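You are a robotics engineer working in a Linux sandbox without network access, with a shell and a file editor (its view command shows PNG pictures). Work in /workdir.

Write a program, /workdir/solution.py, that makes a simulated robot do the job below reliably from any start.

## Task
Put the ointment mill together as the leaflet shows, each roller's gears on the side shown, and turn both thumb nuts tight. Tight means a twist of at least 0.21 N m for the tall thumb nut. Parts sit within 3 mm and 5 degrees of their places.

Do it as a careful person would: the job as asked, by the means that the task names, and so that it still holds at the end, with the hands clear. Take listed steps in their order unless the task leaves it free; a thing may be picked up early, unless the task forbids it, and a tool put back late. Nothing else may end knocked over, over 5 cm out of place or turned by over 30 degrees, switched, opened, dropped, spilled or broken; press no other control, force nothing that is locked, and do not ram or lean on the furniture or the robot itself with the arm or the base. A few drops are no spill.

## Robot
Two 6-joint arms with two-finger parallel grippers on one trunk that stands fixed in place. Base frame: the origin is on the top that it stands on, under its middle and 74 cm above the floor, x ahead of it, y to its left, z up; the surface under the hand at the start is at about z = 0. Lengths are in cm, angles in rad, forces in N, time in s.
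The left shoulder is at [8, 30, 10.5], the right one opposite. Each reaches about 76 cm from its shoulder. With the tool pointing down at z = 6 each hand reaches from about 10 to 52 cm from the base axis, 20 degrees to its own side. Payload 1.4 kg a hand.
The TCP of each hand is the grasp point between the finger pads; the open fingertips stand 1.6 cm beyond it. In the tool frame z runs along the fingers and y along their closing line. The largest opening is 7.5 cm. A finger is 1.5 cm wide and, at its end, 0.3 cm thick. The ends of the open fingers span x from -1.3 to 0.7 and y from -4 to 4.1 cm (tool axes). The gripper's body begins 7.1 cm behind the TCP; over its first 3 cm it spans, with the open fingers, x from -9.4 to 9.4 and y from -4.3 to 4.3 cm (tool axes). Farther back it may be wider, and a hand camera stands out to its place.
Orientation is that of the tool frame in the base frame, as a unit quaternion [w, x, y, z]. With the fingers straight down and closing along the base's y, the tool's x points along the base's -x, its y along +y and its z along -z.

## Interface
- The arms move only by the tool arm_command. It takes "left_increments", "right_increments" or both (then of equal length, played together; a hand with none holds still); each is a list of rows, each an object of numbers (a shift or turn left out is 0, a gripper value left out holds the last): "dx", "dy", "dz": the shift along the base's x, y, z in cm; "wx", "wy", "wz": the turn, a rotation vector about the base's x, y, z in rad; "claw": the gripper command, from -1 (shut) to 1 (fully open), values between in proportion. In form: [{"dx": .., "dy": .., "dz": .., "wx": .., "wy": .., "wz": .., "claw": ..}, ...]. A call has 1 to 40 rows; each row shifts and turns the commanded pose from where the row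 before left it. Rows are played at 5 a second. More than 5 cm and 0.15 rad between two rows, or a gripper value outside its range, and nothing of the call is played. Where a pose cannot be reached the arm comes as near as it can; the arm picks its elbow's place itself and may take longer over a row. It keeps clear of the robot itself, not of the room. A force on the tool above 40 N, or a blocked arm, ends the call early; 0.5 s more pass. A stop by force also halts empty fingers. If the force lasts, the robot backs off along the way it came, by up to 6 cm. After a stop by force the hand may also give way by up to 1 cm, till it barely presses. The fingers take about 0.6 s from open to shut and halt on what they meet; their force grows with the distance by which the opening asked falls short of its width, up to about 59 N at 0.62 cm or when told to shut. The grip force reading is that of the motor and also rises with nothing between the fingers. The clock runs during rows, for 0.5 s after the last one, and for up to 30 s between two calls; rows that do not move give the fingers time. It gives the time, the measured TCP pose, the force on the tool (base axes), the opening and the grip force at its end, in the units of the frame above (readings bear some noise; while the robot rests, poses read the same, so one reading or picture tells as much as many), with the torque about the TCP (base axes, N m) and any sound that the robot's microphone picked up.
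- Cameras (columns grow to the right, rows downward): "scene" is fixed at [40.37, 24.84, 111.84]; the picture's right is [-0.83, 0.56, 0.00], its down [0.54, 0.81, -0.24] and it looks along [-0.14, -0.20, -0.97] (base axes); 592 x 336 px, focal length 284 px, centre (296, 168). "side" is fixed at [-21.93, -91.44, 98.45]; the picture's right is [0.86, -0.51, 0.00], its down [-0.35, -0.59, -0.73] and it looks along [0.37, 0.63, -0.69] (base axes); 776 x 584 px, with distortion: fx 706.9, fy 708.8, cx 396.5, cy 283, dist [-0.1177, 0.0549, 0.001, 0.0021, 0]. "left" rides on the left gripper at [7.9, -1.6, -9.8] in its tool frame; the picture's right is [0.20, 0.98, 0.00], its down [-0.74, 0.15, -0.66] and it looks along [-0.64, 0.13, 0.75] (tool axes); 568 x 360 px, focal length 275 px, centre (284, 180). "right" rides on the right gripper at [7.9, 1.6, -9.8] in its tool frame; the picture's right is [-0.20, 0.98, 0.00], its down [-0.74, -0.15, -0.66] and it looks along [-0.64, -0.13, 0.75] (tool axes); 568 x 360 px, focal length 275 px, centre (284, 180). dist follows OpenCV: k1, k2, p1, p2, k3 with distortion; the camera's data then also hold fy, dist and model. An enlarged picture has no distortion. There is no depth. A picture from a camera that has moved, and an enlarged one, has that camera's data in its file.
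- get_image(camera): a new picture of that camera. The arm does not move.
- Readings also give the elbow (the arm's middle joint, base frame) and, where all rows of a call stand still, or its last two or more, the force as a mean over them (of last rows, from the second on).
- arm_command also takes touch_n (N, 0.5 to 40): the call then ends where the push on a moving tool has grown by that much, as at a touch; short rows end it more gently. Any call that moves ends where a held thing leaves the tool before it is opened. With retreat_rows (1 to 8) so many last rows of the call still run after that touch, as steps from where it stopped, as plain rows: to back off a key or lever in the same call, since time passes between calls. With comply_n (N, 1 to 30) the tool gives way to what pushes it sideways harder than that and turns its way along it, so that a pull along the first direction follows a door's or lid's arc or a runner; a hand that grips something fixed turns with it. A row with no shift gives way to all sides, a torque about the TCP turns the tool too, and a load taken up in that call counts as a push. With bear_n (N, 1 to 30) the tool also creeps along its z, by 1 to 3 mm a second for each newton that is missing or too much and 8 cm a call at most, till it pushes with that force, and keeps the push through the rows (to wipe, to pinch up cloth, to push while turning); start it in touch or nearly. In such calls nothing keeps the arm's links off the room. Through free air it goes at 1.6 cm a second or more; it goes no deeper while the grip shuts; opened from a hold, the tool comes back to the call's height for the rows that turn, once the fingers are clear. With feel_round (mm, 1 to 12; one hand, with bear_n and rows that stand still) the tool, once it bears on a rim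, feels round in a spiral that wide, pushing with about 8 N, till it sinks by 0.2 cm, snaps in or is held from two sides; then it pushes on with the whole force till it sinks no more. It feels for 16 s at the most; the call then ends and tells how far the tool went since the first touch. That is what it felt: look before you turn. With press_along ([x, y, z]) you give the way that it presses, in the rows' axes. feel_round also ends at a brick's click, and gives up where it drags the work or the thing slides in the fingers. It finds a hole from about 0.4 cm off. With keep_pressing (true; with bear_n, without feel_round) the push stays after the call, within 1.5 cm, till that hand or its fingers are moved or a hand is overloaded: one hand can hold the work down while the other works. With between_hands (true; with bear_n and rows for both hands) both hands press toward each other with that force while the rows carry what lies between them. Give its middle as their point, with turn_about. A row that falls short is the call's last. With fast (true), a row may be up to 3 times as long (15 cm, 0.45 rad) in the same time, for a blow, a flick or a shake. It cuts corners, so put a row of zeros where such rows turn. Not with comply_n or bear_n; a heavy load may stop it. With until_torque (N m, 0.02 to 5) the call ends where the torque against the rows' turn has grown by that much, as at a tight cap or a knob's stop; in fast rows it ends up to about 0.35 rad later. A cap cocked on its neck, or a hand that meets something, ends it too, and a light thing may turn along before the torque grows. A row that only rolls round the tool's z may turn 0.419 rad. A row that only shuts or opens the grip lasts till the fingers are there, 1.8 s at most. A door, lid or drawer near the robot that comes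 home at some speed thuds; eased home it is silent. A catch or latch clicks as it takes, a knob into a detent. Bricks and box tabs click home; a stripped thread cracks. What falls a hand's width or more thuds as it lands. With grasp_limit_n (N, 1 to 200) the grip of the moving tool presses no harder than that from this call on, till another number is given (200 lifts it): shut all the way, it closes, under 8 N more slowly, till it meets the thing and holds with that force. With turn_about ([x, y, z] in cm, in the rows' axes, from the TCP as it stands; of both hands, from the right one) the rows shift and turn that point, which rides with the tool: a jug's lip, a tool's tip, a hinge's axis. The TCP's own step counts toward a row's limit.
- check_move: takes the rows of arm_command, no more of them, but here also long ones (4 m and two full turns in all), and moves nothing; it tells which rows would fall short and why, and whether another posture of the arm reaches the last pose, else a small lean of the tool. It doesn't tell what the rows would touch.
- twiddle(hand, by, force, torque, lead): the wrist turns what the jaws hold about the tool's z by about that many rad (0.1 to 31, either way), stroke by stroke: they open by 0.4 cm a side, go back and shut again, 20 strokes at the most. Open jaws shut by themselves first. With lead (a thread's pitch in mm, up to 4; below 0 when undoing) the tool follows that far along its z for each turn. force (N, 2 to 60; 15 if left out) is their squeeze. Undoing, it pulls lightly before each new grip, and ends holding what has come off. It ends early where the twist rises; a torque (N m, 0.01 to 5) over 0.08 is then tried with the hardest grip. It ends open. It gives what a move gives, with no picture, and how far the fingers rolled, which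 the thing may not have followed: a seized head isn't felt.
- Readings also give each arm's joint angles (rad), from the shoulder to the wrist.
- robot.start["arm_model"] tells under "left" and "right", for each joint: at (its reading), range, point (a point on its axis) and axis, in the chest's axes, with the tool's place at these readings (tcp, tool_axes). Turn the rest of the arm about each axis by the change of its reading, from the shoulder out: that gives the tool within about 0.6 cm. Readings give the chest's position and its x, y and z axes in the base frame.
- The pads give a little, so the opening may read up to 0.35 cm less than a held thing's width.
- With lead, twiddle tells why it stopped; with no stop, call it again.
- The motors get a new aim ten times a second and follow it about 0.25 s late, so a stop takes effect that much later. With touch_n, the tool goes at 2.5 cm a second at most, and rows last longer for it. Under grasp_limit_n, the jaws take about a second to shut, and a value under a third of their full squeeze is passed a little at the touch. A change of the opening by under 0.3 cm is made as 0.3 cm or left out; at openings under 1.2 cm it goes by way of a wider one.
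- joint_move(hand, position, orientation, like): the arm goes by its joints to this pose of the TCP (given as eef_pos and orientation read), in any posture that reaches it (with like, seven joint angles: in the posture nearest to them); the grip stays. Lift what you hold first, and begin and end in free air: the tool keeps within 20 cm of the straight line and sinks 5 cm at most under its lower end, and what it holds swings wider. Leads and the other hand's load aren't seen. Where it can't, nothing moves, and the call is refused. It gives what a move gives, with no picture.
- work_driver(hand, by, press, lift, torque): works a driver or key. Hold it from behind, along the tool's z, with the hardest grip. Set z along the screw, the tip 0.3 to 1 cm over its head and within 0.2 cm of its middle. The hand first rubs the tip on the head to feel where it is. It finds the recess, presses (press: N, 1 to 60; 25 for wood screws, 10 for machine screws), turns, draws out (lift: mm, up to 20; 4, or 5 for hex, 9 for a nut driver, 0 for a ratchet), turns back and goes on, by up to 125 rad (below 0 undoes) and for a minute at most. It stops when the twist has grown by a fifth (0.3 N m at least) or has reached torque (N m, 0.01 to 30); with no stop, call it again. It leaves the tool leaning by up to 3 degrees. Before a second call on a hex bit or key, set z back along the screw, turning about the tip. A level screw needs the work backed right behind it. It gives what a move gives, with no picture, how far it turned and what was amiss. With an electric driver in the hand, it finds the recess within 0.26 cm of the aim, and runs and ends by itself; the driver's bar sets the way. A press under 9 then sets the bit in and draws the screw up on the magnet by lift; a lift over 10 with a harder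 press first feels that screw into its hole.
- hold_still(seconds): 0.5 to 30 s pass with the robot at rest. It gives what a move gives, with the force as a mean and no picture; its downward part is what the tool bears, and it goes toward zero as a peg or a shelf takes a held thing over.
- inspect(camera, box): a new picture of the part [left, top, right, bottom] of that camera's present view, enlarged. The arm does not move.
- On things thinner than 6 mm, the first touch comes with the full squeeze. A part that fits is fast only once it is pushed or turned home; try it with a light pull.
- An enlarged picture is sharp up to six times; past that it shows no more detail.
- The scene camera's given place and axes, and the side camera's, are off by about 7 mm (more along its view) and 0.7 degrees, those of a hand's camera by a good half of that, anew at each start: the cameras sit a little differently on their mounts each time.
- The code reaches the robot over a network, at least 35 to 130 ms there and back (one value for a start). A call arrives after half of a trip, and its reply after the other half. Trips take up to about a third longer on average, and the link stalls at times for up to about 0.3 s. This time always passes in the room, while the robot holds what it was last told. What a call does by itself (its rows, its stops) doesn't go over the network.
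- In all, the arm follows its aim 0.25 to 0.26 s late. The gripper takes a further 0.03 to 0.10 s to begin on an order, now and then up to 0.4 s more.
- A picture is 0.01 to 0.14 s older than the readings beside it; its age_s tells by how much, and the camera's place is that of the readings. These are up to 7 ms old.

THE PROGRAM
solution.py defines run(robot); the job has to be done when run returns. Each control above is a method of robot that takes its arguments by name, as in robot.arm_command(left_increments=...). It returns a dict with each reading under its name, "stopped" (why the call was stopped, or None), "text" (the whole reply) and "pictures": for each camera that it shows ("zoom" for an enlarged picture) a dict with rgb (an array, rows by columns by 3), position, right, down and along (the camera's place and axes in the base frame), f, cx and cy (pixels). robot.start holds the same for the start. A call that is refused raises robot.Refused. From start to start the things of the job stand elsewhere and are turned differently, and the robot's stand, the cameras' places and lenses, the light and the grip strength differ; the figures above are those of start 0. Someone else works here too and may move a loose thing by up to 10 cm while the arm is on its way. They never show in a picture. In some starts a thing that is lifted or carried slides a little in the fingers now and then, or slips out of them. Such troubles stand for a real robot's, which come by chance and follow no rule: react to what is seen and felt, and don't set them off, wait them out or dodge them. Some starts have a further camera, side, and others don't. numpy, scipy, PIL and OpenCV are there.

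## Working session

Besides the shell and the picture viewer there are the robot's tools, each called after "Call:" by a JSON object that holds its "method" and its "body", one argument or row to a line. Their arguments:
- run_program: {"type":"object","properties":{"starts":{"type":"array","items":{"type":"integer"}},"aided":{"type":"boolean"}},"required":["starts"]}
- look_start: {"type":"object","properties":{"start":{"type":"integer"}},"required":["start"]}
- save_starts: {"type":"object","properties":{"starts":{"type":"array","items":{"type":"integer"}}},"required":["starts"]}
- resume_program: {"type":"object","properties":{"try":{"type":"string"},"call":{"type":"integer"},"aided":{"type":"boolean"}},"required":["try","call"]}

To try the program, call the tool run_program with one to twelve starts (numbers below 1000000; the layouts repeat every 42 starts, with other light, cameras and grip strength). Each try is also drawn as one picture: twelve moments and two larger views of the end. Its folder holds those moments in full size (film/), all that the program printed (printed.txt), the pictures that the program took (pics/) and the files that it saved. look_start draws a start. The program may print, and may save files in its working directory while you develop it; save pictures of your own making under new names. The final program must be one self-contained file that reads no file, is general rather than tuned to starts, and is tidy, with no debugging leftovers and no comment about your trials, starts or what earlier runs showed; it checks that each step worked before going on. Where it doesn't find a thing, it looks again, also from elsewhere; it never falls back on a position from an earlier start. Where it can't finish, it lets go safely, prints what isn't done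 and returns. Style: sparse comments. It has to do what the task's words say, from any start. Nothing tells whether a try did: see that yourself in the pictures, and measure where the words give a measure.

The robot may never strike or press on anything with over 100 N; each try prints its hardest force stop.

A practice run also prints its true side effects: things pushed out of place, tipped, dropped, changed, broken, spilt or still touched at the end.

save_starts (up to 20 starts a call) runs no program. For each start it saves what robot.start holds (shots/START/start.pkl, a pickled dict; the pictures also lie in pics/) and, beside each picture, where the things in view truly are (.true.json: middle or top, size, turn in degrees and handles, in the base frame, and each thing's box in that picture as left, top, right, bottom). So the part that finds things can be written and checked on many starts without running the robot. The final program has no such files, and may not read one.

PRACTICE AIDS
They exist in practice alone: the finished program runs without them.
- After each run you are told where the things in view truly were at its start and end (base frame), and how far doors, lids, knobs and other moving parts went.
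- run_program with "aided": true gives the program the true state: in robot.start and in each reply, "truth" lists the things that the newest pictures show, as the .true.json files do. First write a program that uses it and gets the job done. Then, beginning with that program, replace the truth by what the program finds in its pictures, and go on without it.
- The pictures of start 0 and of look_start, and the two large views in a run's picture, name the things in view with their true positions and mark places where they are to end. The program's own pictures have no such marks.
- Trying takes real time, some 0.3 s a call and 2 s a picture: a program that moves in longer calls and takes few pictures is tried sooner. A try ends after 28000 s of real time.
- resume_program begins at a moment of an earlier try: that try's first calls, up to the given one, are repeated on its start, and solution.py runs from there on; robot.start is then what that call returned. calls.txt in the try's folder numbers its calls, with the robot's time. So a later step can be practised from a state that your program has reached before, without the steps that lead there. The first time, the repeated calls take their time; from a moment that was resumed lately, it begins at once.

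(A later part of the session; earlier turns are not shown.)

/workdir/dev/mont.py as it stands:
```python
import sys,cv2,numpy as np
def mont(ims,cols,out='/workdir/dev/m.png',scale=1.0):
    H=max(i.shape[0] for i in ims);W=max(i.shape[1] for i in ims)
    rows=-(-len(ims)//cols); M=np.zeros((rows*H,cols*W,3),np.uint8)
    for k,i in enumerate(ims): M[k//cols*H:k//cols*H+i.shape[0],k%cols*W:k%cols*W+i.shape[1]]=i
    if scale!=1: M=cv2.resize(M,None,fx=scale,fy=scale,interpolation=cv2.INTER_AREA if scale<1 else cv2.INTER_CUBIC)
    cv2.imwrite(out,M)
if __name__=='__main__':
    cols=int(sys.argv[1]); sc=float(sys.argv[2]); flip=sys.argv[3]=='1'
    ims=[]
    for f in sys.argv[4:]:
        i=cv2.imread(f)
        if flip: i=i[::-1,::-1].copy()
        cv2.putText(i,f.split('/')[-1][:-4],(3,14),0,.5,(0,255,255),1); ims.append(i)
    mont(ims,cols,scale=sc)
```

```bash
cd /workdir && cat src/f_bench.py
```

```text
# ---------------------------------------------------------------- the bench: what is where, and ways round it

FIXTURES = Model([drum((0, 0), 6.5, 2, 0, 8), box((-12, 3.5), (-3.5, 3.5), (0, 60))]
                 + [box((2, 10), (19.5 * s, 40.5 * s), (0, 1)) for s in BOTH] + [drum((6, 30 * s), 5, 2, 0, 13) for s in BOTH])
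KEEP_OUT = Model(FIXTURES.solids + [box((1.7, 10.3), (18.7 * s, 41.3 * s), (0, 6.3)) for s in BOTH])
WALL_X, ARM_BERTH = 69.5, 4.0
WORK_AREA = Model([box((7, 66), (-68, 68), (0, 1))])
LEVERS = np.array([40, 40, 35, 25, 20, 15])


class Thing:
    def __init__(self, kind, T):
        self.kind, self.model, self.T = kind, kind.model, T
        self.fitted = False


def lump(x, y, turn, half, height):
    """Something unknown that has to be kept clear of."""
    return Thing(Kind("other thing", Model([box(*np.outer(half, BOTH), (0, height))]), None), shift(x, y) @ rz(turn))


@functools.lru_cache(None)
def landmark(frame, *parts):
    return joined([(thing.model, inv(frame.T) @ thing.T) for thing in (frame, *parts)])


class Bench:
    def __init__(self, robot):
        self.robot = robot
        self.arms = [Arm(robot, "left", 1), Arm(robot, "right", -1)]
        self.things, self.known, self.frame, self.plan = [], [], None, None
        self.scene_shift = np.eye(4)
        self.table_colours = {}

    @property
    def wall(self):
        """How far ahead there is room for sure: the leaflet stands before the wall."""
        return max([WALL_X] + [apply(t.T, t.model.corners)[:, 0].max() - 1 for t in self.things if t.kind is LEAFLET])

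    def besides(self, *ignored):
        return [thing for thing in self.things if thing not in ignored]

    def forget(self, thing):
        self.known = [other for other in self.known if other is not thing]

    def other(self, arm):
        return self.arms[arm is self.arms[0]]

    def clearance(self, arm, q, opening=None, ignored=None, coarse=False):
        """The least room round the arm, for each row of joint angles. The coarse check also takes in the load."""
        hand = arm.hand[0] if opening is None else hand_model(arm.side, round(opening, 1))[0]
        points = hand.skin[::3 if coarse else 1]
        spare = np.minimum(0.07 * norm(points[:, ::2] - (0, 1.6), axis=1), 0.7)
        if coarse and arm.load:
            load = apply(arm.hold, arm.load.model.skin[::2])
            points, spare = np.vstack([points, load]), np.r_[spare, np.zeros(len(load))]
        frames = arm.links(q)
        P = np.hstack([apply(frames[3], points)] + [apply(T, link.skin[::12]) for link, T in zip(LINKS[1:], frames[1:])])
        spare = np.r_[spare, np.zeros(P.shape[1] - len(spare))]
        room = np.minimum(P[..., 2], self.wall - P[..., 0])
        upper = LINKS[0].distance(apply(inv(frames[0]), P[:, :len(points)]).reshape(-1, 3), 0).reshape(len(P), -1)
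        room[:, :len(points)] = np.minimum(room[:, :len(points)], upper)
        P, room = P.reshape(-1, 3), room.ravel()
        other = self.other(arm)
        obstacles = [(t.model, t.T, 0) for t in self.besides(ignored, arm.load)] + [(KEEP_OUT, np.eye(4), 0)]
        for model, T, berth in obstacles + [(*part, ARM_BERTH) for part in other.body(other.q if coarse else other.stance())]:
            corners = apply(T, model.corners)
            near = np.flatnonzero(P[:, 2] < corners[:, 2].max() + 3 + berth)
            near = near[((P[near] > corners.min(0) - 3 - berth) & (P[near] < corners.max(0) + 3 + berth)).all(1)]
            if len(near):
                room[near] = np.minimum(room[near], model.distance(apply(inv(T), P[near]), 3 + berth) - berth)
        return np.minimum((room.reshape(len(q), -1) - spare).min(1), 2.3)

    def route(self, arm, goal, berth=2.0):
        """Rows of joint angles that lead to the goal, clear of everything and well over the table."""
        ends = np.array([arm.q, goal])
        at_ends, tips = self.clearance(arm, ends, coarse=True), arm.fk(ends)[:, :3, 3]
        low = apply(arm.hold, arm.load.model.corners) if arm.load else np.array([(0, y, 1.6) for y in (-4, 4)])
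        floors = apply(arm.fk(ends), low)[..., 2].min(1)

        def free(q):
            T = arm.fk(q)
            away = norm(T[:, None, :3, 3] - tips, axis=2)
            fine = (arm.reserve(q) > min(0, arm.reserve(ends).min()) - 0.01) & (T[:, 2, 3] < 48)
            fine &= apply(T, low)[..., 2].min(1) > np.minimum((floors - 0.3 + 0.5 * away).min(1), 8)
            if fine.any():
                needed = np.minimum((at_ends - 0.25 + 0.1 * berth * away[fine]).min(1), berth)
                fine[fine] = self.clearance(arm, q[fine], coarse=True) > needed
            return fine

        def rows(corners):
            marks, stops = np.r_[0, np.cumsum(norm(np.diff(corners, axis=0) * LEVERS, axis=1))], [0.0]
            while stops[-1] < marks[-1] or len(stops) < 2:
                stops.append(stops[-1] + min(3.2, 0.9 + 0.35 * min(stops[-1], marks[-1] - stops[-1])))
            return np.array([np.interp(stops[1:], marks, angles) for angles in corners.T]).T

        @functools.lru_cache(None)
        def snags(a, b):
            q = rows(nodes[[a, b]])
            return q[~free(q)]

        if free(rows(ends)).all():
            return rows(ends)
        nodes = ends[0] + rng.uniform(-0.25, 1.25, (700, 1)).clip(0, 1) * (goal - ends[0])
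        sizes = rng.uniform(0.1, 1.3, (700, 1))
        nodes += sizes * rng.normal((0, -0.25, -0.3, 0, 0, 0), (0.2, 0.35, 0.35, 0.3, 0.25, 0.4), (700, 6))
        above = rng.normal(0, 1.5, (100, 3)) + rng.uniform(2, 16, (100, 1)) * EZ
        nodes[:100] = arm.reach(shift(*above.T) @ arm.fk(np.tile(ends, (50, 1))))
        nodes = np.vstack([ends, nodes[free(nodes)]])
        lengths = norm((nodes[:, None] - nodes) * LEVERS, axis=2) + 1e-6
        costs = lengths ** 1.15 + 2
        for _ in range(120):
            onward, chain = dijkstra(costs, indices=1, return_predecessors=True)[1], [0]
            while chain[-1] != 1:
                chain.append(onward[chain[-1]])
            blocked = next((pair for pair in zip(chain, chain[1:]) if len(snags(*pair))), None)
            if not blocked:
                short = [0]
                while short[-1] != 1:
                    short.append(next(node for node in chain[::-1] if not len(snags(short[-1], node))))
                return rows(nodes[short])
            squares = (((nodes - snags(*blocked)[len(snags(*blocked)) // 2]) * LEVERS) ** 2).sum(1)
            along = (squares - squares[:, None]) / (2 * lengths) + lengths / 2
            costs += 40 * np.exp((along ** 2 - squares - (along - along.clip(0, lengths)) ** 2) / 30)
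            costs[blocked[::-1]] = 1e6
        if berth < 0.8:
            raise Trouble(f"the {arm.name} arm finds no free way")
        return self.route(arm, goal, 0.6 * berth)

    def travel(self, arm, goal):
        if not self.other(arm).load:
            self.stand(self.other(arm))
        arm.follow(self.route(arm, goal))
        if abs(arm.q - goal).max() > 0.035:
            arm.jump(goal)

    def stand(self, arm, stance=0):
        goal = arm.stance(stance)
        if abs(goal - arm.q).max() > 0.1:
            arm.correction = np.eye(4)
            arm.follow(self.route(arm, goal))
            arm.jump(goal)

    # ------------------------------------------------------------ looking from above

    def photograph(self, plan):
        """Adds to the plan what the scene camera now sees of the table and the plan still lacks."""
        picture = self.robot.start["pictures"]["scene"]
        whole = View(picture["rgb"], self.scene_shift @ camera_pose(picture), picture["f"], (picture["cx"], picture["cy"]))
        plan = plan or Plan(whole.eye)
        wanted = ~plan.seen & ~plan.shade([(FIXTURES, np.eye(4))] + [part for arm in self.arms for part in arm.body(arm.q)], 9)
        ground = plan.ground(np.argwhere(wanted[::8, ::8])[:, ::-1] * 8.0)
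        uv = whole.project(ground[(ground[:, 0] > 5) & (ground[:, 0] < 73) & (abs(ground[:, 1]) < 75)])
        uv = uv[((uv > 1) & (uv < whole.size - 1)).all(1)]
        tile = whole.size / max(1.0, plan.f / whole.f)
        for centre in np.unique(uv // (tile - 2), axis=0) * (tile - 2) + tile / 2 - 1:
            corner = np.clip(centre - tile / 2, 0, whole.size - tile - 0.01)
            zoom = self.robot.inspect(camera="scene", box=np.r_[corner, corner + tile].clip(0).tolist())["pictures"]["zoom"]
            plan.paste(View(zoom["rgb"], whole.camera, zoom["f"], (zoom["cx"], zoom["cy"])), wanted)
        middle = np.s_[100:500:4, 250:950:4]
        plan.table_colour = np.median(plan.rgb[middle][plan.seen[middle]], axis=0)
        return plan

    def identify(self, plan):
        """Finds all that stands on the table, and gives the kinds that are missing or doubtful."""
        self.things = list(self.known)
        fitted = [thing for thing in self.known if thing.fitted]
        for stand in (thing for thing in self.known if thing.kind in (FRAME, RACK)):
            T = plan.refit(stand.model, stand.T, 5, [(t.model, t.T, 0) for t in fitted]).T
            if norm(apply(T - stand.T, stand.model.corners), axis=1).max() > 1:
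                for thing in fitted * (stand is self.frame) + [stand]:
                    thing.T = T @ inv(stand.T) @ thing.T
        missing = [FRAME, LEAFLET, RACK, *LOOSE]
        for thing in self.things:
            missing.remove(thing.kind)
        missing = [kind for kind in missing if not self.spot(plan, kind, 1.1)]
        for kind in missing:
            if kind.colour not in ("pale", "blue"):
                self.spot(plan, kind, 0.95)
        self.frame = next((t for t in self.things if t.kind is FRAME), None)
        explained = plan.colours["bare"] | plan.shade([(t.model, t.T) for t in self.things], 8)
        strange = ~grown(explained | ~plan.seen | ~plan.table, 8)
        for contour in cv2.findContours(np.uint8(strange), cv2.RETR_EXTERNAL, cv2.CHAIN_APPROX_SIMPLE)[0]:
            centre, size, angle = cv2.minAreaRect(np.float32(plan.ground(contour[:, 0])[:, :2]))
            half = np.array(size) / 2 + 1
            if half.max() < 12:
                self.things.append(lump(*centre, np.radians(angle), half, min(14, 2.5 * half.min())))
        return missing

    def spot(self, plan, kind, least):
        """Adds a thing of this kind if the plan shows one with at least that merit."""
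        covers = [(t.model, t.T, 0) for t in self.things]
        T = self.in_rack(plan, kind) if kind in ROLLERS else None
        if T is None:
            taken = [(RACK_BAY if kind is NUT and t.kind is RACK else t.model, t.T) for t in self.things]
            T = plan.find(FULL_RACK if kind is RACK else kind, plan.shade(taken, 3), covers, least)
        if T is not None:
            on_rack = any(t.kind is RACK and t.model.depth(apply(inv(t.T) @ T, [0.15 * EZ]))[0] > 0 for t in self.things)
            self.things.append(Thing(kind, shift(z=0.45 * on_rack) @ T))
        return T is not None

    def in_rack(self, plan, kind):
        racks = [(FULL_RACK.model, t.T, 0) for t in self.things if t.kind is RACK]
        places = [T @ cradle @ rz(way) for _, T, _ in racks for cradle in CRADLES for way in HALVES]
        shares = [max(plan.painted(kind, T @ shift(x), racks) for x in (-0.6, -0.3, 0, 0.3, 0.6)) for T in places]
        return places[np.argmax(shares)] if places and max(shares) > 0.62 else None

    def survey(self, thorough):
        """Looks the table over, moving the arms to uncover what they hide."""
        plan, stances = None, (0, 0)
        for _ in range(4):
            for arm, stance in zip(self.arms, stances):
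                self.stand(arm, stance)
            self.plan = plan = self.photograph(plan)
            missing = self.identify(plan)
            hidden = plan.silhouette(WORK_AREA, np.eye(4)) & ~plan.seen & ~plan.shade([(FIXTURES, np.eye(4))], 9)
            shades = [[hidden & plan.shade(arm.body(arm.stance(i)), 9) for i in range(len(STANCES))] for arm in self.arms]
            before, stances = stances, tuple(np.sum(shades, axis=(2, 3)).argmin(1))
            gain = (hidden & ~shades[0][stances[0]] & ~shades[1][stances[1]]).sum() * Plan.CELL ** 2
            if stances == before or gain < (1 if missing else 15) or not (missing or thorough):
                break
        return missing

    # ------------------------------------------------------------ looking from the hands

    def look(self, arm):
        arm.rest()
        picture = self.robot.get_image(camera=arm.name)["pictures"][arm.name]
        view = View(picture["rgb"], arm.tool @ arm.mount, picture["f"], (picture["cx"], picture["cy"]))
        view.fingers = view.silhouette(arm.hand[1], arm.tool)
        ground = view.ground(np.stack(np.meshgrid(*(np.arange(8.0, n, 16) for n in view.size)), -1).reshape(-1, 2))
        ground = ground[self.plan.shows(ground) & self.plan.at(self.plan.colours["bare"], self.plan.project(ground))]
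        ground = ground[view.shows(ground, self.covers(arm))]
        if len(ground) > 15:
            self.table_colours[arm] = np.median(view.at(view.rgb, view.project(ground)), axis=0)
        view.table_colour = self.table_colours.get(arm, self.plan.table_colour)
        return view

    def covers(self, arm, *ignored):
        hands = [(arm.hand[1], arm.tool, 0.2)] + [(a.hand[0], a.tool, 0.7) for a in self.arms if a.load and a is not arm]
        load = [(arm.load.model, arm.tool @ arm.hold, 0.15)] if arm.load and arm.load not in ignored else []
        near = [t for t in self.besides(arm.load, *ignored) if norm(t.T[:2, 3] - arm.tool[:2, 3]) < 30 and t.kind.colour]
        return hands + load + [(t.model, t.T, 0.0) for t in near]

    def viewpoints(self, arm, target, near, far):
        """Joint angles at which the hand's camera has the target clear of the fingers."""
        def some(lo, hi):
            return rng.uniform(lo, hi, 3000)

        camera = (shift(*target) @ rz(some(-PI, PI)) @ rx(PI + some(0, 0.8)) @ shift(z=-some(near, far))
                  @ rz(some(-PI, PI)) @ ry(some(-0.2, 0.2)) @ rx(-0.27))
        q = arm.ik(camera @ inv(arm.mount))
        q = q[(arm.reserve(q) > 0.08) & (abs(q[:, 4]) < 0.9) & (q[:, 3] > -0.3)][:120]
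        return q[self.clearance(arm, q, coarse=True) > 2] if len(q) else q

    def calibrate(self):
        """Finds the joints' offsets, the cameras' seats and the frame's place from views of the frame."""
        start, middle = self.frame.T, shift(*FRAME.model.middle)
        mounts, sights, tips = [arm.mount for arm in self.arms], [], []
        spread = np.r_[1.5, 1.5, 0.015, 2 * ([0.02] * 3 + [0.05] * 3 + [0.3] * 3 + [0.006] * 3)]

        def misfit(x):
            self.frame.T = start @ shift(x[0], x[1]) @ rz(x[2])
            for arm, mount, own in zip(self.arms, mounts, x[3:].reshape(2, 12)):
                arm.offset, arm.mount = own[:6], mount @ nudge(own[6:])
            gaps = [gap(self.frame.T @ middle, arm.fk(read + arm.offset) @ arm.mount @ seen @ middle)
                    for arm, read, seen in sights]
            gaps += [gap(np.eye(4), arm.mount @ seen) * ([3] * 3 + [0.2] * 3) for arm, seen in tips]
            return np.r_[x / spread / 3, (np.array(gaps) / ([0.25] * 3 + [0.012] * 3)).ravel()]

        def solve():
            misfit(least_squares(misfit, np.zeros(27), x_scale=spread, loss="soft_l1").x)

        for arm in self.arms:
            self.stand(self.other(arm))
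            places = self.viewpoints(arm, apply(start, (0, 0, 5)), 20, 36)
            heights = lowest(arm.hand[0], arm.fk(places))
            visited, brightest = [], 0
            for _ in range(11):
                novelty = norm((places[:, None] - visited) * (2, 2, 2, 1.5, 1.5, 0.6), axis=2).min(1) if visited else heights
                best = np.argmax(novelty * (heights > (18 if len(visited) > 1 else 20)))
                self.travel(arm, places[best])
                heights[best] = 0
                view, covers = self.look(arm), self.covers(arm, self.frame)
                loose = 1.0 if len(visited) < 2 else 0.3
                guess = view.search(FRAME.model, self.frame.T @ rz(np.linspace(-0.12, 0.12, 5) * loose), 6 * loose, covers)[0]
                T, share, _ = view.fit(FRAME.model, guess, [2] * 3 + [0.08] * 3, covers, reaches=(14, 12, 10, 7, 5, 4, 3, 3))
                if share > 0.48:
                    visited.append(arm.q)
                    sights.append((arm, arm.read, inv(view.camera) @ T))
                    solve()
                brightest = np.maximum(brightest, view.rgb)
                if len(visited) == 6:
                    break
            if len(visited) < 4:
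                raise Trouble(f"the {arm.name} hand's camera does not make out the frame")
            view, ends = View(brightest, arm.mount, view.f, view.centre), Model(fingers(arm.opening, 2), step=0.08)
            T, share, _ = view.fit(ends, np.eye(4), [0.5] * 3 + [0.004] * 3, start=view.search(ends, [np.eye(4)], 0.8)[0])
            if share > 0.25:
                tips.append((arm, inv(arm.mount) @ T))
                solve()
        self.scene_shift = shift(*self.frame.T[:2, 3] - start[:2, 3])
        for thing in self.besides(self.frame):
            thing.T = self.scene_shift @ thing.T
        self.known = [thing for thing in self.things if thing.kind in (FRAME, LEAFLET, RACK)]

    def locate(self, arm, thing, reach):
        """Measures where a thing stands, near where it was last seen. Tells whether it stands much as was thought."""
        view, covers, kind, before = self.look(arm), self.covers(arm, thing), thing.kind, thing.T
        if kind is PAN and norm(before[:3, 3] - apply(self.frame.T, POCKET)) < 1:  # the walls that hide it also mark its place
            self.anchor(arm, view)
            return True
        found = (view.recognise if reach > 2 else view.seek)(kind, before, reach, covers)
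        if found.share < (0.5 if reach < 1 or view.painted(kind, found.T, covers) > 0.35 else 0.68):
            self.forget(thing)
            raise Trouble(f"the {kind.name} is not where it was seen")
        thing.T, giver, turned = found.T, self.other(arm), norm(gap(before, found.T)[3:]) > 0.5
        if turned and giver.load is thing:
            giver.hold = giver.hold @ rz(PI)
        return not turned and norm(apply(found.T - before, kind.model.corners), axis=1).max() < 3

    def inspect_load(self, arm, view):
        """Measures how the load sits in the fingers, and tells whether it was made out."""
        model, covers, prior = arm.load.model, self.covers(arm, arm.load), arm.tool @ arm.hold
        if not arm.loaded:
            raise Trouble(f"the {arm.load.kind.name} slipped from the fingers")
        pads = arm.tool @ shift(z=1)
        steady = view.fit(model, prior, (0.06, 0.04, 0.06, 0.01, 0.03, 0.01), covers, prior, pads, (5, 4, 3, 3))
        if steady.count < 20:
            return True
        slip, rounds = (1.0, 6) if steady.share > 0.58 else (2.2, 40)
        spread = (0.5 * slip, 0.1, 0.5 * slip, 0.03, 0.12 * slip, 0.03)
        guesses = view.search(model, pads @ ry(np.arange(-0.2 * slip, 0.21 * slip, 0.1)) @ inv(pads) @ prior, slip, covers)[:3]
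        slid = view.best_fit(model, prior, spread, covers, [prior, *guesses], pads, rounds, 0.35 * slip, arm.load.kind)
        needed = max(steady.share + 0.07, 0.4 + 6 / np.clip(slid.count, 1, 120))
        found = slid if slid.share > needed and slid.count > max(0.7 * steady.count, 35) else steady
        if found.share > 0.4:
            arm.hold = inv(arm.tool) @ found.T
        return found.share > 0.4 or found.count < 40

    def anchor(self, arm, view):
        """Corrects the arm's place by where its camera sees the frame and the parts that sit snugly on it."""
        def near(guess):
            moved = [(other, at if growth else guess @ inv(T) @ at, growth) for other, at, growth in covers]
            return view.best_fit(model, guess, [0.4] * 3 + [0.012] * 3, moved, [guess, *view.search(model, [guess], 1, moved)])

        parts = [self.frame] + [t for t in self.things if t.fitted and t.kind in (BAR, HOPPER)]
        model, covers, T = landmark(*parts), self.covers(arm, *parts), self.frame.T
        found = near(T)
        if found.share < 0.68:
            depths = shift(*np.outer(unit(apply(T, model.middle) - view.eye), np.linspace(-2.4, 2.4, 9))) @ T
            rivals = [match for match in map(near, view.search(model, depths, 3, covers)) if match.count > 80]
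            found = max([found, *rivals], key=lambda match: match.share + 0.07 * (match is found))
        if found.share > 0.57 and found.count > 50:
            correction = T @ inv(found.T)
            arm.correction, view.camera = correction @ arm.correction, correction @ view.camera

    def overviews(self, arm, target, near, far):
        """Views of a place on the mill from up to three sides."""
        places = sorted(self.viewpoints(arm, target, near, far), key=lambda q: -(arm.fk(q) @ arm.mount)[2, 3])
        for place in places[:12:4]:
            self.travel(arm, place)
            yield self.look(arm)

    def hunt(self, thing):
        """Looks for a thing that has fallen on the mill or against it, round where it was last held."""
        kind, model, middle = thing.kind, thing.model, apply(thing.T, thing.model.middle)
        P = np.vstack([apply(t.T, t.model.skin) for t in self.known])
        places = rng.normal(middle[:2], 3, (2500, 2))
        levels = [P[norm(P[:, :2] - place, axis=1) < 0.4 * model.radius + 0.6, 2].max(initial=1) - 1 for place in places]
        rests, ways = rng.choice(kind.rests, 2500), rng.normal(0, (0.2, 0.2, 3 if kind is NUT else 0.4), (2500, 3)).T
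        heading = np.arctan2(thing.T[1, 0], thing.T[0, 0])
        turned = rx(ways[0]) @ ry(ways[1]) @ rz(ways[2] + heading) @ rests @ shift(*-model.middle)
        poses = shift(*places.T, levels - lowest(model, turned)) @ turned
        self.things.append(lump(*middle[:2], 0, [model.radius + 2] * 2, max(levels) + 4))
        arm, sights = self.arms[int(middle[1] < 0)], []
        with contextlib.suppress(Trouble):
            for view in self.overviews(arm, np.r_[middle[:2], np.median(levels)], 22, 32):
                self.anchor(arm, view)
                sights.append((view, self.covers(arm, *(t for t in self.besides(*self.known) if t.kind is kind))))
        self.things.pop()
        found = []
        for first, (view, covers) in enumerate(sights):
            view.mute(kind, covers)
            for T in view.search(model, poses[first::len(sights)], 3.5)[:15]:
                for other, hidden in (sights * 3)[first:][:2 * len(sights)]:
                    T = other.fit(model, T, [0.7] * 3 + [0.15] * 3, hidden).T
                _, shares, counts = zip(*(other.fit(model, T, [0.15] * 3 + [0.02] * 3, hidden) for other, hidden in sights))
                paint = np.mean([other.painted(kind, T, hidden) for other, hidden in sights]) if kind in (BAR, NUT) else 1
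                if paint > 0.42 and max(t.model.depth(apply(inv(t.T) @ T, model.skin)).max() for t in self.known) < 0.45:
                    found.append((np.dot(shares, counts) / (sum(counts) + 20), T))
        share, T = max(found, key=lambda entry: entry[0], default=(0, None))
        if share > 0.55:
            thing.T = T
            twins = [t for t in self.besides(*self.known) if t.model.depth(apply(inv(t.T) @ T, model.skin)).max() > 0
                     and (t.kind is kind or not t.kind.colour)]
            self.things = self.besides(*twins) + [thing]
```

```bash
cd /workdir && grep -n "BOTH" src/a_base.py src/b_geom.py | head -3; ls runs/037_start321/pics | grep -E "left|right" | grep png | sort -n | awk -F_ '$1>430' | tr '\n' ' '; awk '$2>860 && $2<1255' runs/037_start321/calls.txt | awk '{printf "%s:%d:%s ", $1,$2,substr($4,1,1)}'
```

```text
src/a_base.py:17:BOTH = (1, -1)
431_left.png 435_left.png 443_right.png 446_right.png 449_right.png 454_right.png 457_right.png 460_right.png 464_right.png 470_right.png 473_right.png 476_right.png 480_right.png 487_left.png 491_left.png 494_left.png 498_left.png 501_left.png 504_left.png 507_left.png 510_left.png 514_left.png 517_left.png 520_left.png 523_left.png 527_left.png 531_left.png 534_left.png 537_left.png 540_left.png 544_left.png 548_left.png 587_left.png 590_left.png 593_left.png 598_left.png 601_left.png 604_left.png 608_left.png 611_left.png 614_left.png 617_left.png 620_left.png 624_left.png 628_left.png 632_left.png 642_left.png 650_left.png 659_left.png 667_left.png 676_left.png 684_left.png 692_left.png 700_left.png 709_left.png 717_left.png 725_left.png 733_left.png 742_left.png 750_left.png 758_left.png 767_left.png 783_left.png 798_left.png 806_left.png 452:860:a 453:861:h 454:861:g 455:866:a 456:867:h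 457:867:g 458:874:a 459:876:h 460:876:g 461:882:a 462:883:h 463:883:g 464:896:a 465:897:h 466:897:g 467:911:a 468:912:h 469:912:g 470:918:a 471:920:h 472:920:g 473:933:a 474:934:h 475:934:g 476:948:a 477:949:h 478:949:g 479:955:a 480:957:a 481:958:h 482:958:g 483:967:a 484:968:h 485:968:g 486:972:a 487:973:h 488:973:g 489:977:a 490:978:h 491:978:g 492:984:a 493:985:a 494:986:h 495:986:g 496:989:a 497:992:a 498:993:h 499:993:g 500:995:a 501:996:a 502:997:a 503:999:a 504:1007:a 505:1008:j 506:1008:i 507:1008:i 508:1008:i 509:1008:i 510:1008:i 511:1009:i 512:1016:a 513:1017:j 514:1021:a 515:1022:j 516:1022:i 517:1022:i 518:1022:i 519:1022:i 520:1031:a 521:1032:j 522:1036:a 523:1037:j 524:1037:i 525:1037:i 526:1037:i 527:1037:i 528:1047:a 529:1047:j 530:1052:a 531:1053:j 532:1061:a 533:1061:j 534:1069:a 535:1070:h 536:1070:g 537:1074:a 538:1075:h 539:1075:g 540:1084:a 541:1085:h 542:1085:g 543:1112:a 544:1113:a 545:1114:h 546:1114:g 547:1122:a 548:1123:h 549:1123:g 550:1125:a 551:1126:h 552:1126:g 553:1128:a 554:1131:a 555:1132:h 556:1132:g 557:1136:a 558:1137:h 559:1137:g 560:1140:a 561:1141:h 562:1141:g 563:1143:a 564:1144:h 565:1144:g 566:1147:a 567:1148:h 568:1148:g 569:1150:a 570:1152:a 571:1153:h 572:1153:g 573:1156:a 574:1157:a 575:1158:h 576:1159:g 577:1161:a 578:1165:a 579:1166:h 580:1166:g 581:1167:a 582:1169:a 583:1170:a 584:1171:a 585:1175:a 586:1177:a 587:1182:a 588:1183:h 589:1183:g 590:1184:a 591:1186:a 592:1187:a 593:1192:a 594:1193:a 595:1198:a 596:1199:h 597:1200:g 598:1201:a 599:1202:a 600:1203:a 601:1204:a 602:1209:a 603:1210:a 604:1215:a 605:1216:h 606:1216:g 607:1217:a 608:1219:a 609:1220:a 610:1225:a 611:1226:a 612:1231:a 613:1232:h 614:1232:g 615:1233:a 616:1235:a 617:1235:a 618:1240:a 619:1242:a 620:1247:a 621:1248:h 622:1248:g 623:1249:a 624:1251:a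 625:1252:a 
```

```bash
cd /workdir && P=runs/037_start321/pics; python dev/mont.py 4 0.66 1 $(for n in 487 491 494 498 501 504 507 510 514 517 520 523 527 531 534 537 540 544 548 587; do echo $P/${n}_left.png; done) && cp dev/m.png dev/m321a.png; python dev/mont.py 4 0.66 1 $(for n in 590 593 598 601 604 608 611 614 617 620 624 628 632 642 750 758 767 783 798 806; do echo $P/${n}_left.png; done) && cp dev/m.png dev/m321b.png; ls $P | grep -E "left|right" | grep png | sort -n | tail -5;  ls $P | grep png | sort -n | awk -F_ '$1>795 && $1<830' | tr '\n' ' '
```

```text
758_left.png
767_left.png
783_left.png
798_left.png
806_left.png
798_left.png 806_left.png 823_zoom.png 824_zoom.png 825_zoom.png 826_zoom.png 827_zoom.png 828_zoom.png 
```

View /workdir/dev/m321a.png

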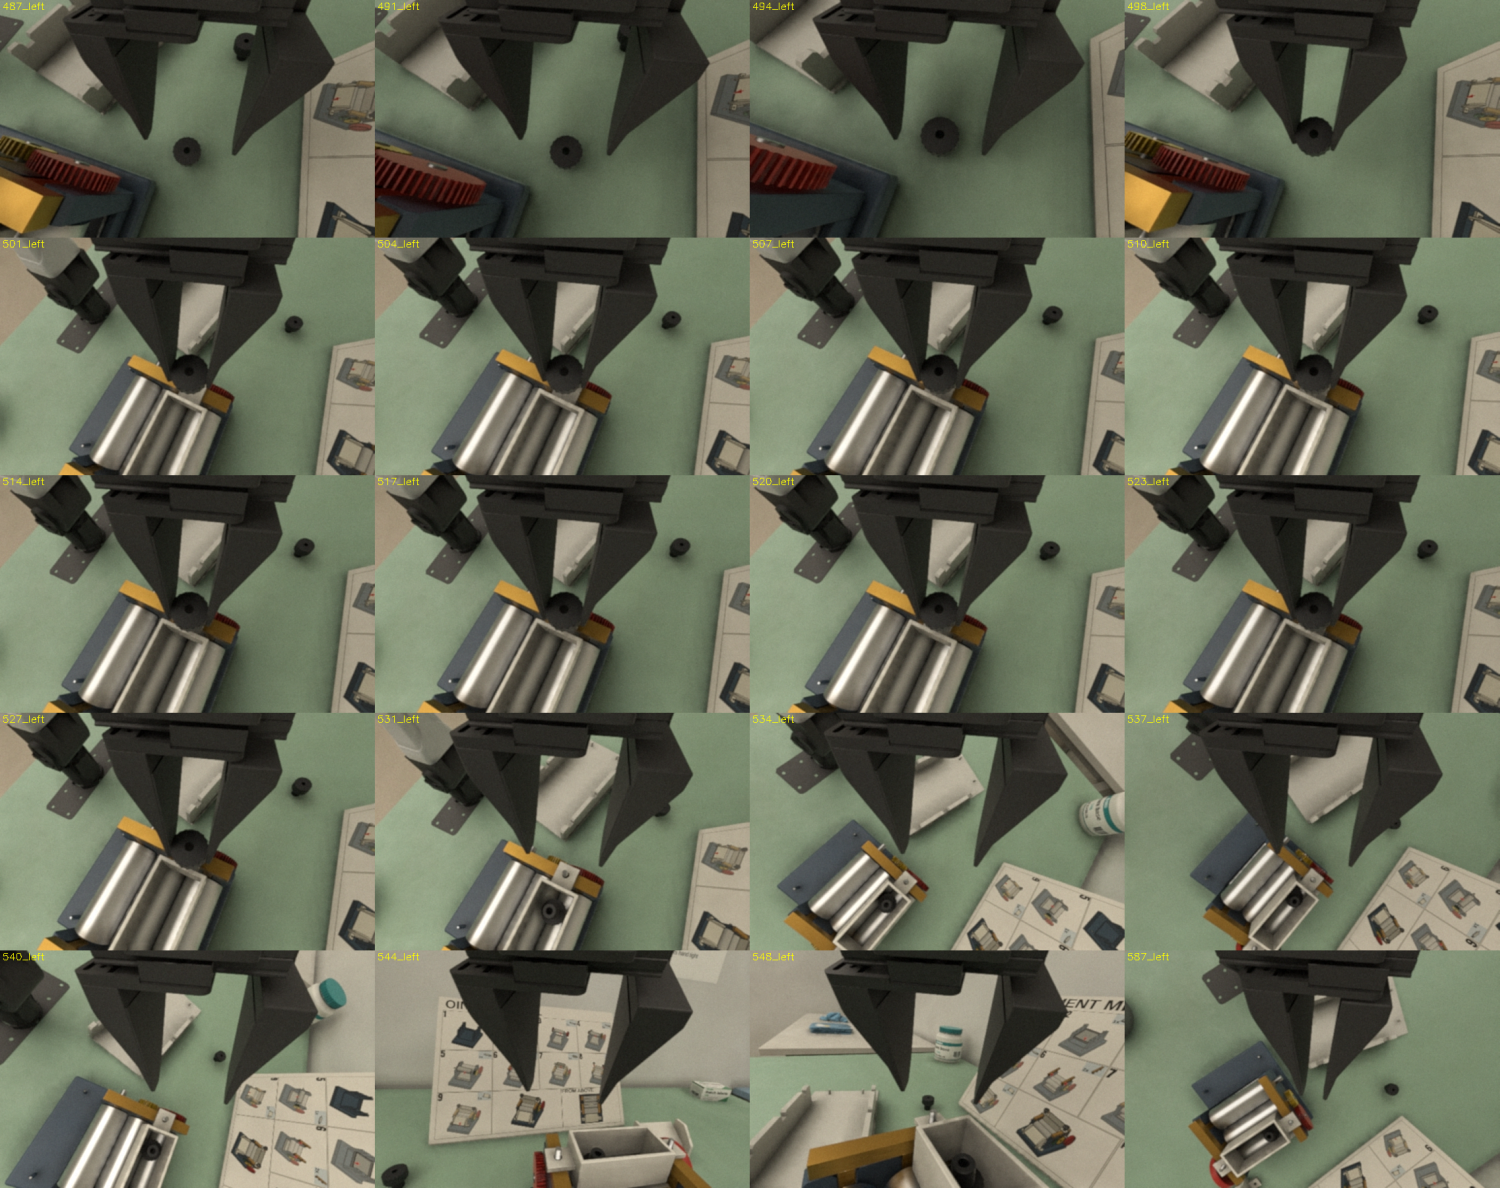

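View /workdir/dev/m321b.png

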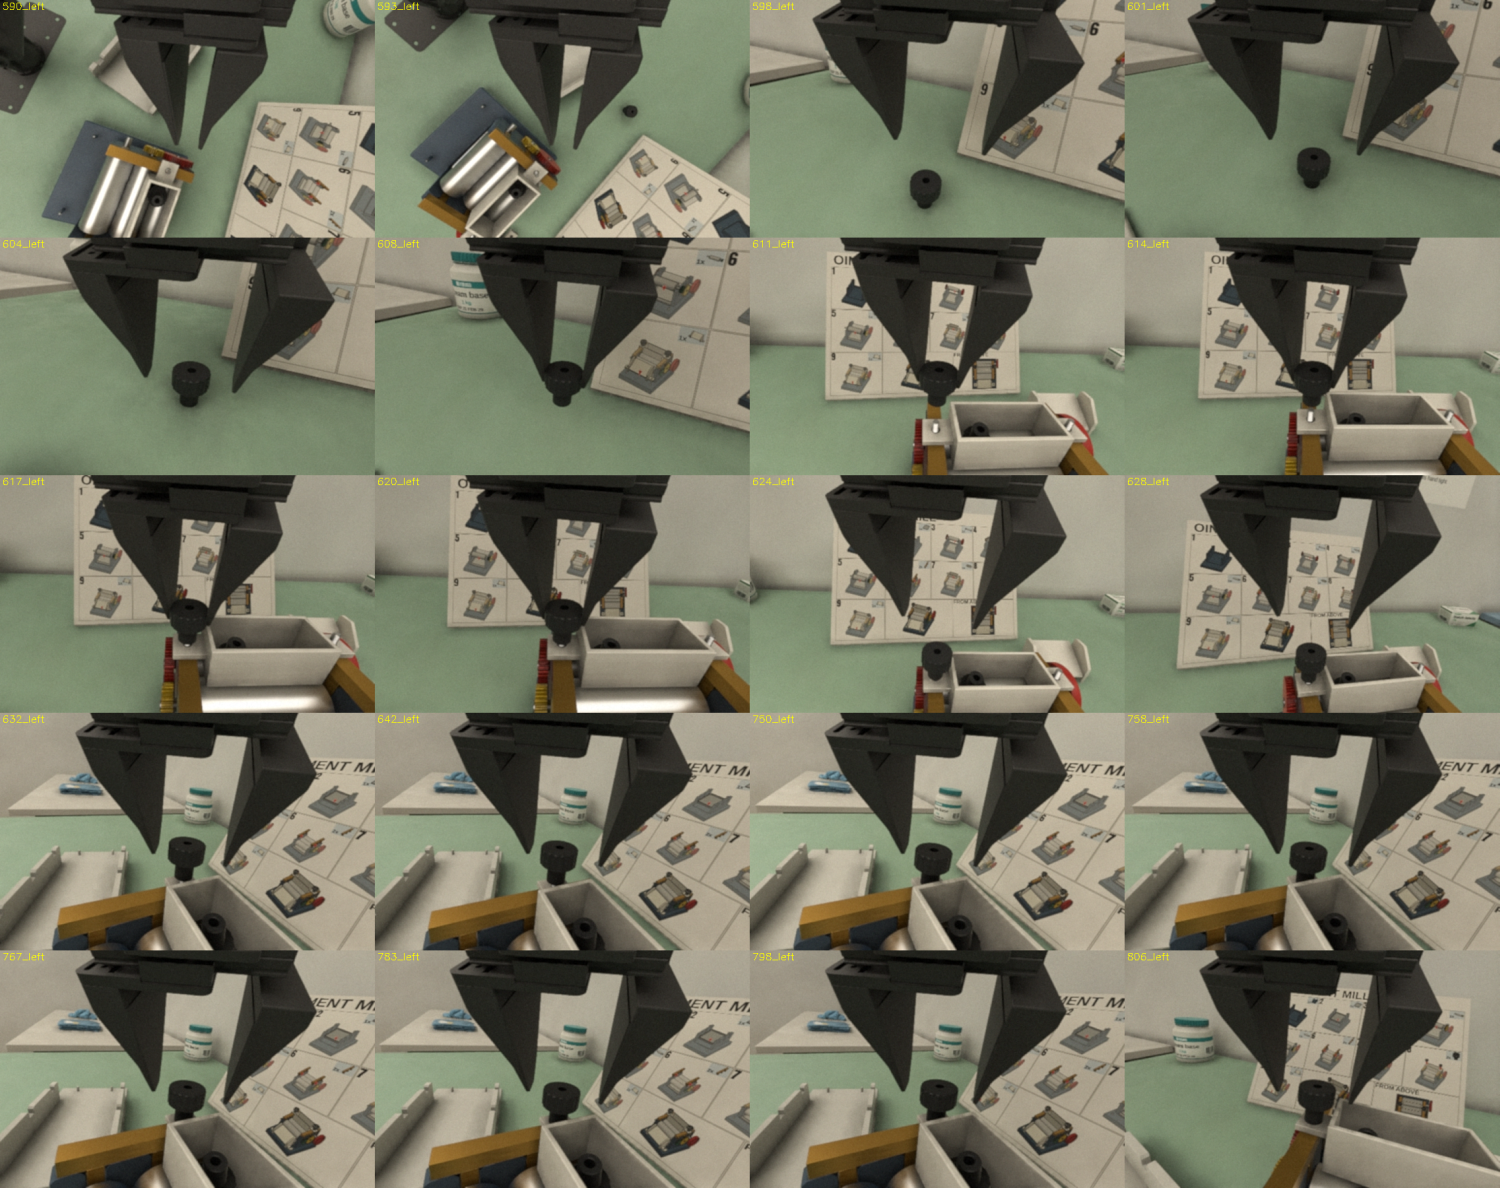

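```bash
cd /workdir && cat src/c_parts.py
```

```text
# ---------------------------------------------------------------- the parts (cm; x, y as in the assembled mill)

SLOTS = (6.7, 2.5, -1.7)
STUD_X, STUD_Y, STUD_TOP = 4.6, 6.25, 14.3
FLOOR, WALL_TOP, AXLE = 3.0, 11.5, 8.5
POCKET = (2.22, 0, FLOOR)
TIP = 1.5
UPRIGHT = np.eye(4)[None]


def slotted(lo, hi, slots):
    """The spans that the slots leave standing."""
    ends = sorted([lo, hi] + [slot + 0.55 * s for slot in slots for s in BOTH])
    return zip(ends[::2], ends[1::2])


def pin(centre, foot, top, taper, tip):
    rings = ((0.28, foot), (0.28, top - taper), (tip, top))
    return Solid([(*p, z) for radius, z in rings for p in circle(centre, radius, 12)], smooth=True)


def frame_model():
    solids = [box((-10.1, 10.1), (-8.48, 8.48), (0.5, FLOOR), bevel=0.3),
              box((-4.5, -4.1), (-5.55, 5.55), (FLOOR, 3.38)), box((8.6, 9.1), (-5.55, 5.55), (FLOOR, 5.13))]
    for s in BOTH:
        y, low, top = (5.55 * s, 6.95 * s), AXLE - 0.5, WALL_TOP
        solids += [pin((-7.35, 6.41 * s), FLOOR, 4.52, 0.3, 0.1), pin((STUD_X, STUD_Y * s), top, STUD_TOP + 0.03, 0.13, 0.19),
                   box((-4.1, 9.1), y, (FLOOR, low))]
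        solids += [prism([(low, a), (low, b), (top - 0.3, b), (top, b - 0.3), (top, a + 0.3), (top - 0.3, a)],
                         1, *y, bevel=0.06) for a, b in slotted(-4.1, 9.1, SLOTS)]
    return Model(solids)


def rack_model():
    solids = [box((-7, 7), (-12.42, 12.42), (0, 0.3), bevel=0.1)]
    for s in BOTH:
        x = (5.86 * s, 6.66 * s)
        solids += [box(x, (-12.42, 7.28), (0.3, 3.4))]
        solids += [box(x, y, (3.4, 4.48)) for y in slotted(-12.42, 7.28, [T[1, 3] for T in CRADLES])]
    return Model(solids)


def barrel(centre):
    return drum(centre, 2.08, 0, -5.22, 5.22, bevel=0.25)


def roller_model(*discs):
    end = max(8.28, *(x for _, x, _ in discs))
    return Model([barrel((0, 0)), drum((0, 0), 0.48, 0, -8.28, end)]
                 + [drum((0, 0), radius, 0, a, b, bevel=0.1) for radius, a, b in discs])


def pan_model():
    def ring(inset):
        return [(x * 5.35 + (0.65 - inset) * np.cos(a), y * 4.57 + (0.65 - inset) * np.sin(a))
                for k, (x, y) in enumerate(((1, 1), (-1, 1), (-1, -1), (1, -1))) for a in (k + np.arange(3) / 2) * PI / 2]
    outer, inner = ring(0), ring(0.2)
    walls = [prism([outer[i - 1], outer[i], inner[i], inner[i - 1]], 2, 0.05, 1.78, bevel=0.13, smooth=True) for i in range(12)]
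    return Model(walls + [prism(ring(0.15), 2, 0.12, 0.3, smooth=True)])


def bar_model():
    legs = [box((x - 0.49, x + 0.49), (-0.69, 0.69), (0, 2.41), bevel=0.06) for x in (-4.2, 0, 4.2)]
    return Model([box((-6.2, 6.2), (-0.71, 0.71), (2.41, 3.6), bevel=0.06)] + legs, rim((2.1, 0), 0.377, 3.6))


def hopper_model():
    solids, holes = [], []
    for s in BOTH:
        solids += [box((1.85 * s, 2.19 * s), (-4.79, 4.79), (0, 3.7)), box((-1.85, 1.85), (4.45 * s, 4.79 * s), (0, 3.7)),
                   box((-1.2, 1.2), (4.79 * s, 7.4 * s), (2.0, 2.4))]
        holes += rim((0, STUD_Y * s), 0.397, 2.4)
    return Model(solids, holes)


def nut_model():
    return Model([drum((0, 0), 0.734, 2, 0, 1.58), drum((0, 0), 1.38, 2, 1.58, 2.89, bevel=0.08)], rim((0, 0), 0.33, 2.89))


def chute_model():
    solids, holes = [prism([(1.63, -2.64), (5.26, 2.92), (5.1, 3.02), (1.47, -2.54)], 1, -4.6, 4.6)], []
    for s in BOTH:
        solids += [prism([(0, -2.8), (0, 2.2), (6.3, 2.2), (6.56, 1.94), (6.56, -0.11), (3.57, -2.8)], 1, 4.6 * s, 5.2 * s,
                         bevel=0.08), box((-1.4, 0.6), (5.2 * s, 7.4 * s), (0, 0.75), bevel=0.06)]
        holes += rim((-0.4, 6.4 * s), 0.375, 0.75)
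    return Model(solids, holes)


def fingers(opening, pieces=4):
    sections = ((1.46, -0.53, 0, 0.27), (-1.19, -2.86, 0.02, 0.75), (-3.7, -5.1, 0.3, 1.78), (-5.6, -9.4, 0.3, 2.5),
                (-7.1, -9.4, 0, 1.5))
    return [Solid([(x, s * (opening / 2 + y), z) for z, back, *faces in sections[i:i + 2] for x in (back, 0.58) for y in faces])
            for s in BOTH for i in range(pieces)]


@functools.lru_cache(None)
def hand_model(side, opening):
    """The whole hand, and the part of it that its own camera sees."""
    seen = fingers(opening) + [box((-9.6, 0.7), (-4.3, 4.3), (-9.6, -7.1))]
    rod = [(x, y + a, z + b) for x, y, z in ((-1.5, 0, -12.3), (8, -1.7 * side, -11)) for a, b in circle((0, 0), 0.5, 4)]
    return Model(seen + [prism(circle((-4.4, 0), 3, 8), 2, -17, -9.6), Solid(rod),
                         box((7.4, 9.7), (-0.5 * side, -2.9 * side), (-11.7, -9.3))]), Model(seen)


def grips_at(points, across, pitches, bite, ways=(0, PI)):
    """Tool poses that come from `across`'s z and close along its y, with the finger ends `bite` past each point."""
    return [shift(*point) @ across @ rz(way) @ ry(PI + pitch) @ shift(z=bite - TIP)
            for point in points for way in ways for pitch in np.radians(pitches)]


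def lowest(model, T):
    return (T[..., 2, :3] @ model.corners.T).min(-1) + T[..., 2, 3]


def grounded(model, poses):
    return shift(z=-np.minimum(lowest(model, poses), 0)) @ poses


class Kind:
    """A sort of thing: its shape and colour, its symmetries (turns), how it may come to lie (rests),
    how it may be set down (lays) and how it may be held."""

    def __init__(self, name, model, colour, turns=UPRIGHT, rests=UPRIGHT, lays=None, grips=(), width=0.0, slack=2.0, weight=0.3,
                 painted=None):
        self.name, self.model, self.colour, self.slack, self.weight = name, model, colour, slack, weight
        self.turns, self.grips, self.painted = turns, np.array(grips), Model(painted) if painted else model
        self.rests, self.lays = grounded(model, rests), grounded(model, rests if lays is None else lays)
        self.widths = np.broadcast_to(width, 3)

    def width(self, grip):
        """How wide it is between the fingers."""
        return self.widths[abs(grip[:3, 1]).argmax()]


def roller(colour, slope, *discs):
    model = roller_model(*discs)
    return Kind(colour + " roller", model, colour, rx(ALL_ROUND), ry([-slope]), width=4.15, slack=1.7, weight=4.6,
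                painted=model.solids[2:], grips=grips_at([(0, 0, 0)], rz(0), range(-50, 11, 5), 0.6))


HALVES, ALL_ROUND, PITCHES = np.array([0, PI]), np.arange(48) * PI / 24, range(-50, 21, 10)
CRADLES = [shift(0, y, 3.9) for y in (-9.95, -2.45, 5.05)]
FRAME = Kind("frame", frame_model(), "blue")
LEAFLET = Kind("leaflet", Model([prism([(0, -9.65), (0, 9.65), (26.5, 4.6)], 1, -21, 21)]), "pale")
RACK = Kind("rack", rack_model(), "pale")
FULL_RACK = Kind("rack", Model(RACK.model.solids + [barrel(T[1:3, 3]) for T in CRADLES]), "pale")
RACK_BAY = Model([box((-7, 7), (-12.42, 7.28), (0, 4.48))])
RED = roller("red", 0.032, (2.62, -8.16, -7.24), (3.17, 8.87, 10.09))
YELLOW = roller("yellow", 0.043, (1.63, -8.16, -7.24), (2.62, 7.24, 8.16))
GREEN = roller("green", 0.0, (1.63, 7.24, 8.16))
ROLLERS = (RED, YELLOW, GREEN)
PAN = Kind("drip pan", pan_model(), "pale", rz(HALVES), width=0.33, slack=1.4, weight=0.8,
           painted=[box((-5.95, 5.95), (-5.15, 5.15), (1.6, 1.75))],
           grips=grips_at([(-5.92, y, 1.2) for y in (-2.6, -1.3, 0, 1.3, 2.6)], rz(PI / 2), PITCHES, 0.5)
           + grips_at([(0, 5.14, 1.2)], rz(0), PITCHES, 0.5))
BAR = Kind("bearing bar", bar_model(), "yellow", rests=rx(np.arange(4) * PI / 2), width=(0, 1.4, 3.6), weight=2.2,
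           grips=grips_at([(x, 0, 3.1) for x in (0, -4.2, 4.2)], rz(0), PITCHES, 0.35)
           + [grip for side, z in ((1, 1.8), (2, 1.1), (3, 1.8))
              for grip in grips_at([(x, 0, z) for x in (-4.2, 4.2)], rx(side * PI / 2), PITCHES, 0.2)])
HOPPER = Kind("hopper", hopper_model(), "pale", rz(HALVES), width=4.4, grips=grips_at([(0, 0, 2.4)], rz(PI / 2), PITCHES, 1.0))
NUT_LEAN = 1.21
NUT = Kind("thumb nut", nut_model(), "black", rz(ALL_ROUND), width=2.75, slack=2.4,
           rests=ry([0, NUT_LEAN, PI / 2, PI]), lays=ry([0, NUT_LEAN, -NUT_LEAN, 1.9, -1.9]),
           grips=grips_at([(0, 0, 2.35)], rz(0), range(-110, 111, 10), 0.5, [0])
           + grips_at([(0, 0, 2)], rz(0), range(120, 241, 10), 0.4, [0]))
CHUTE = Kind("chute", chute_model(), "pale", width=0.6, slack=1.8,
             grips=grips_at([(0.2, 4.9 * s, 5.3) for s in BOTH], rz(0), PITCHES, 0.6))
LOOSE = (*ROLLERS, PAN, CHUTE, HOPPER, BAR, BAR, NUT, NUT)
```

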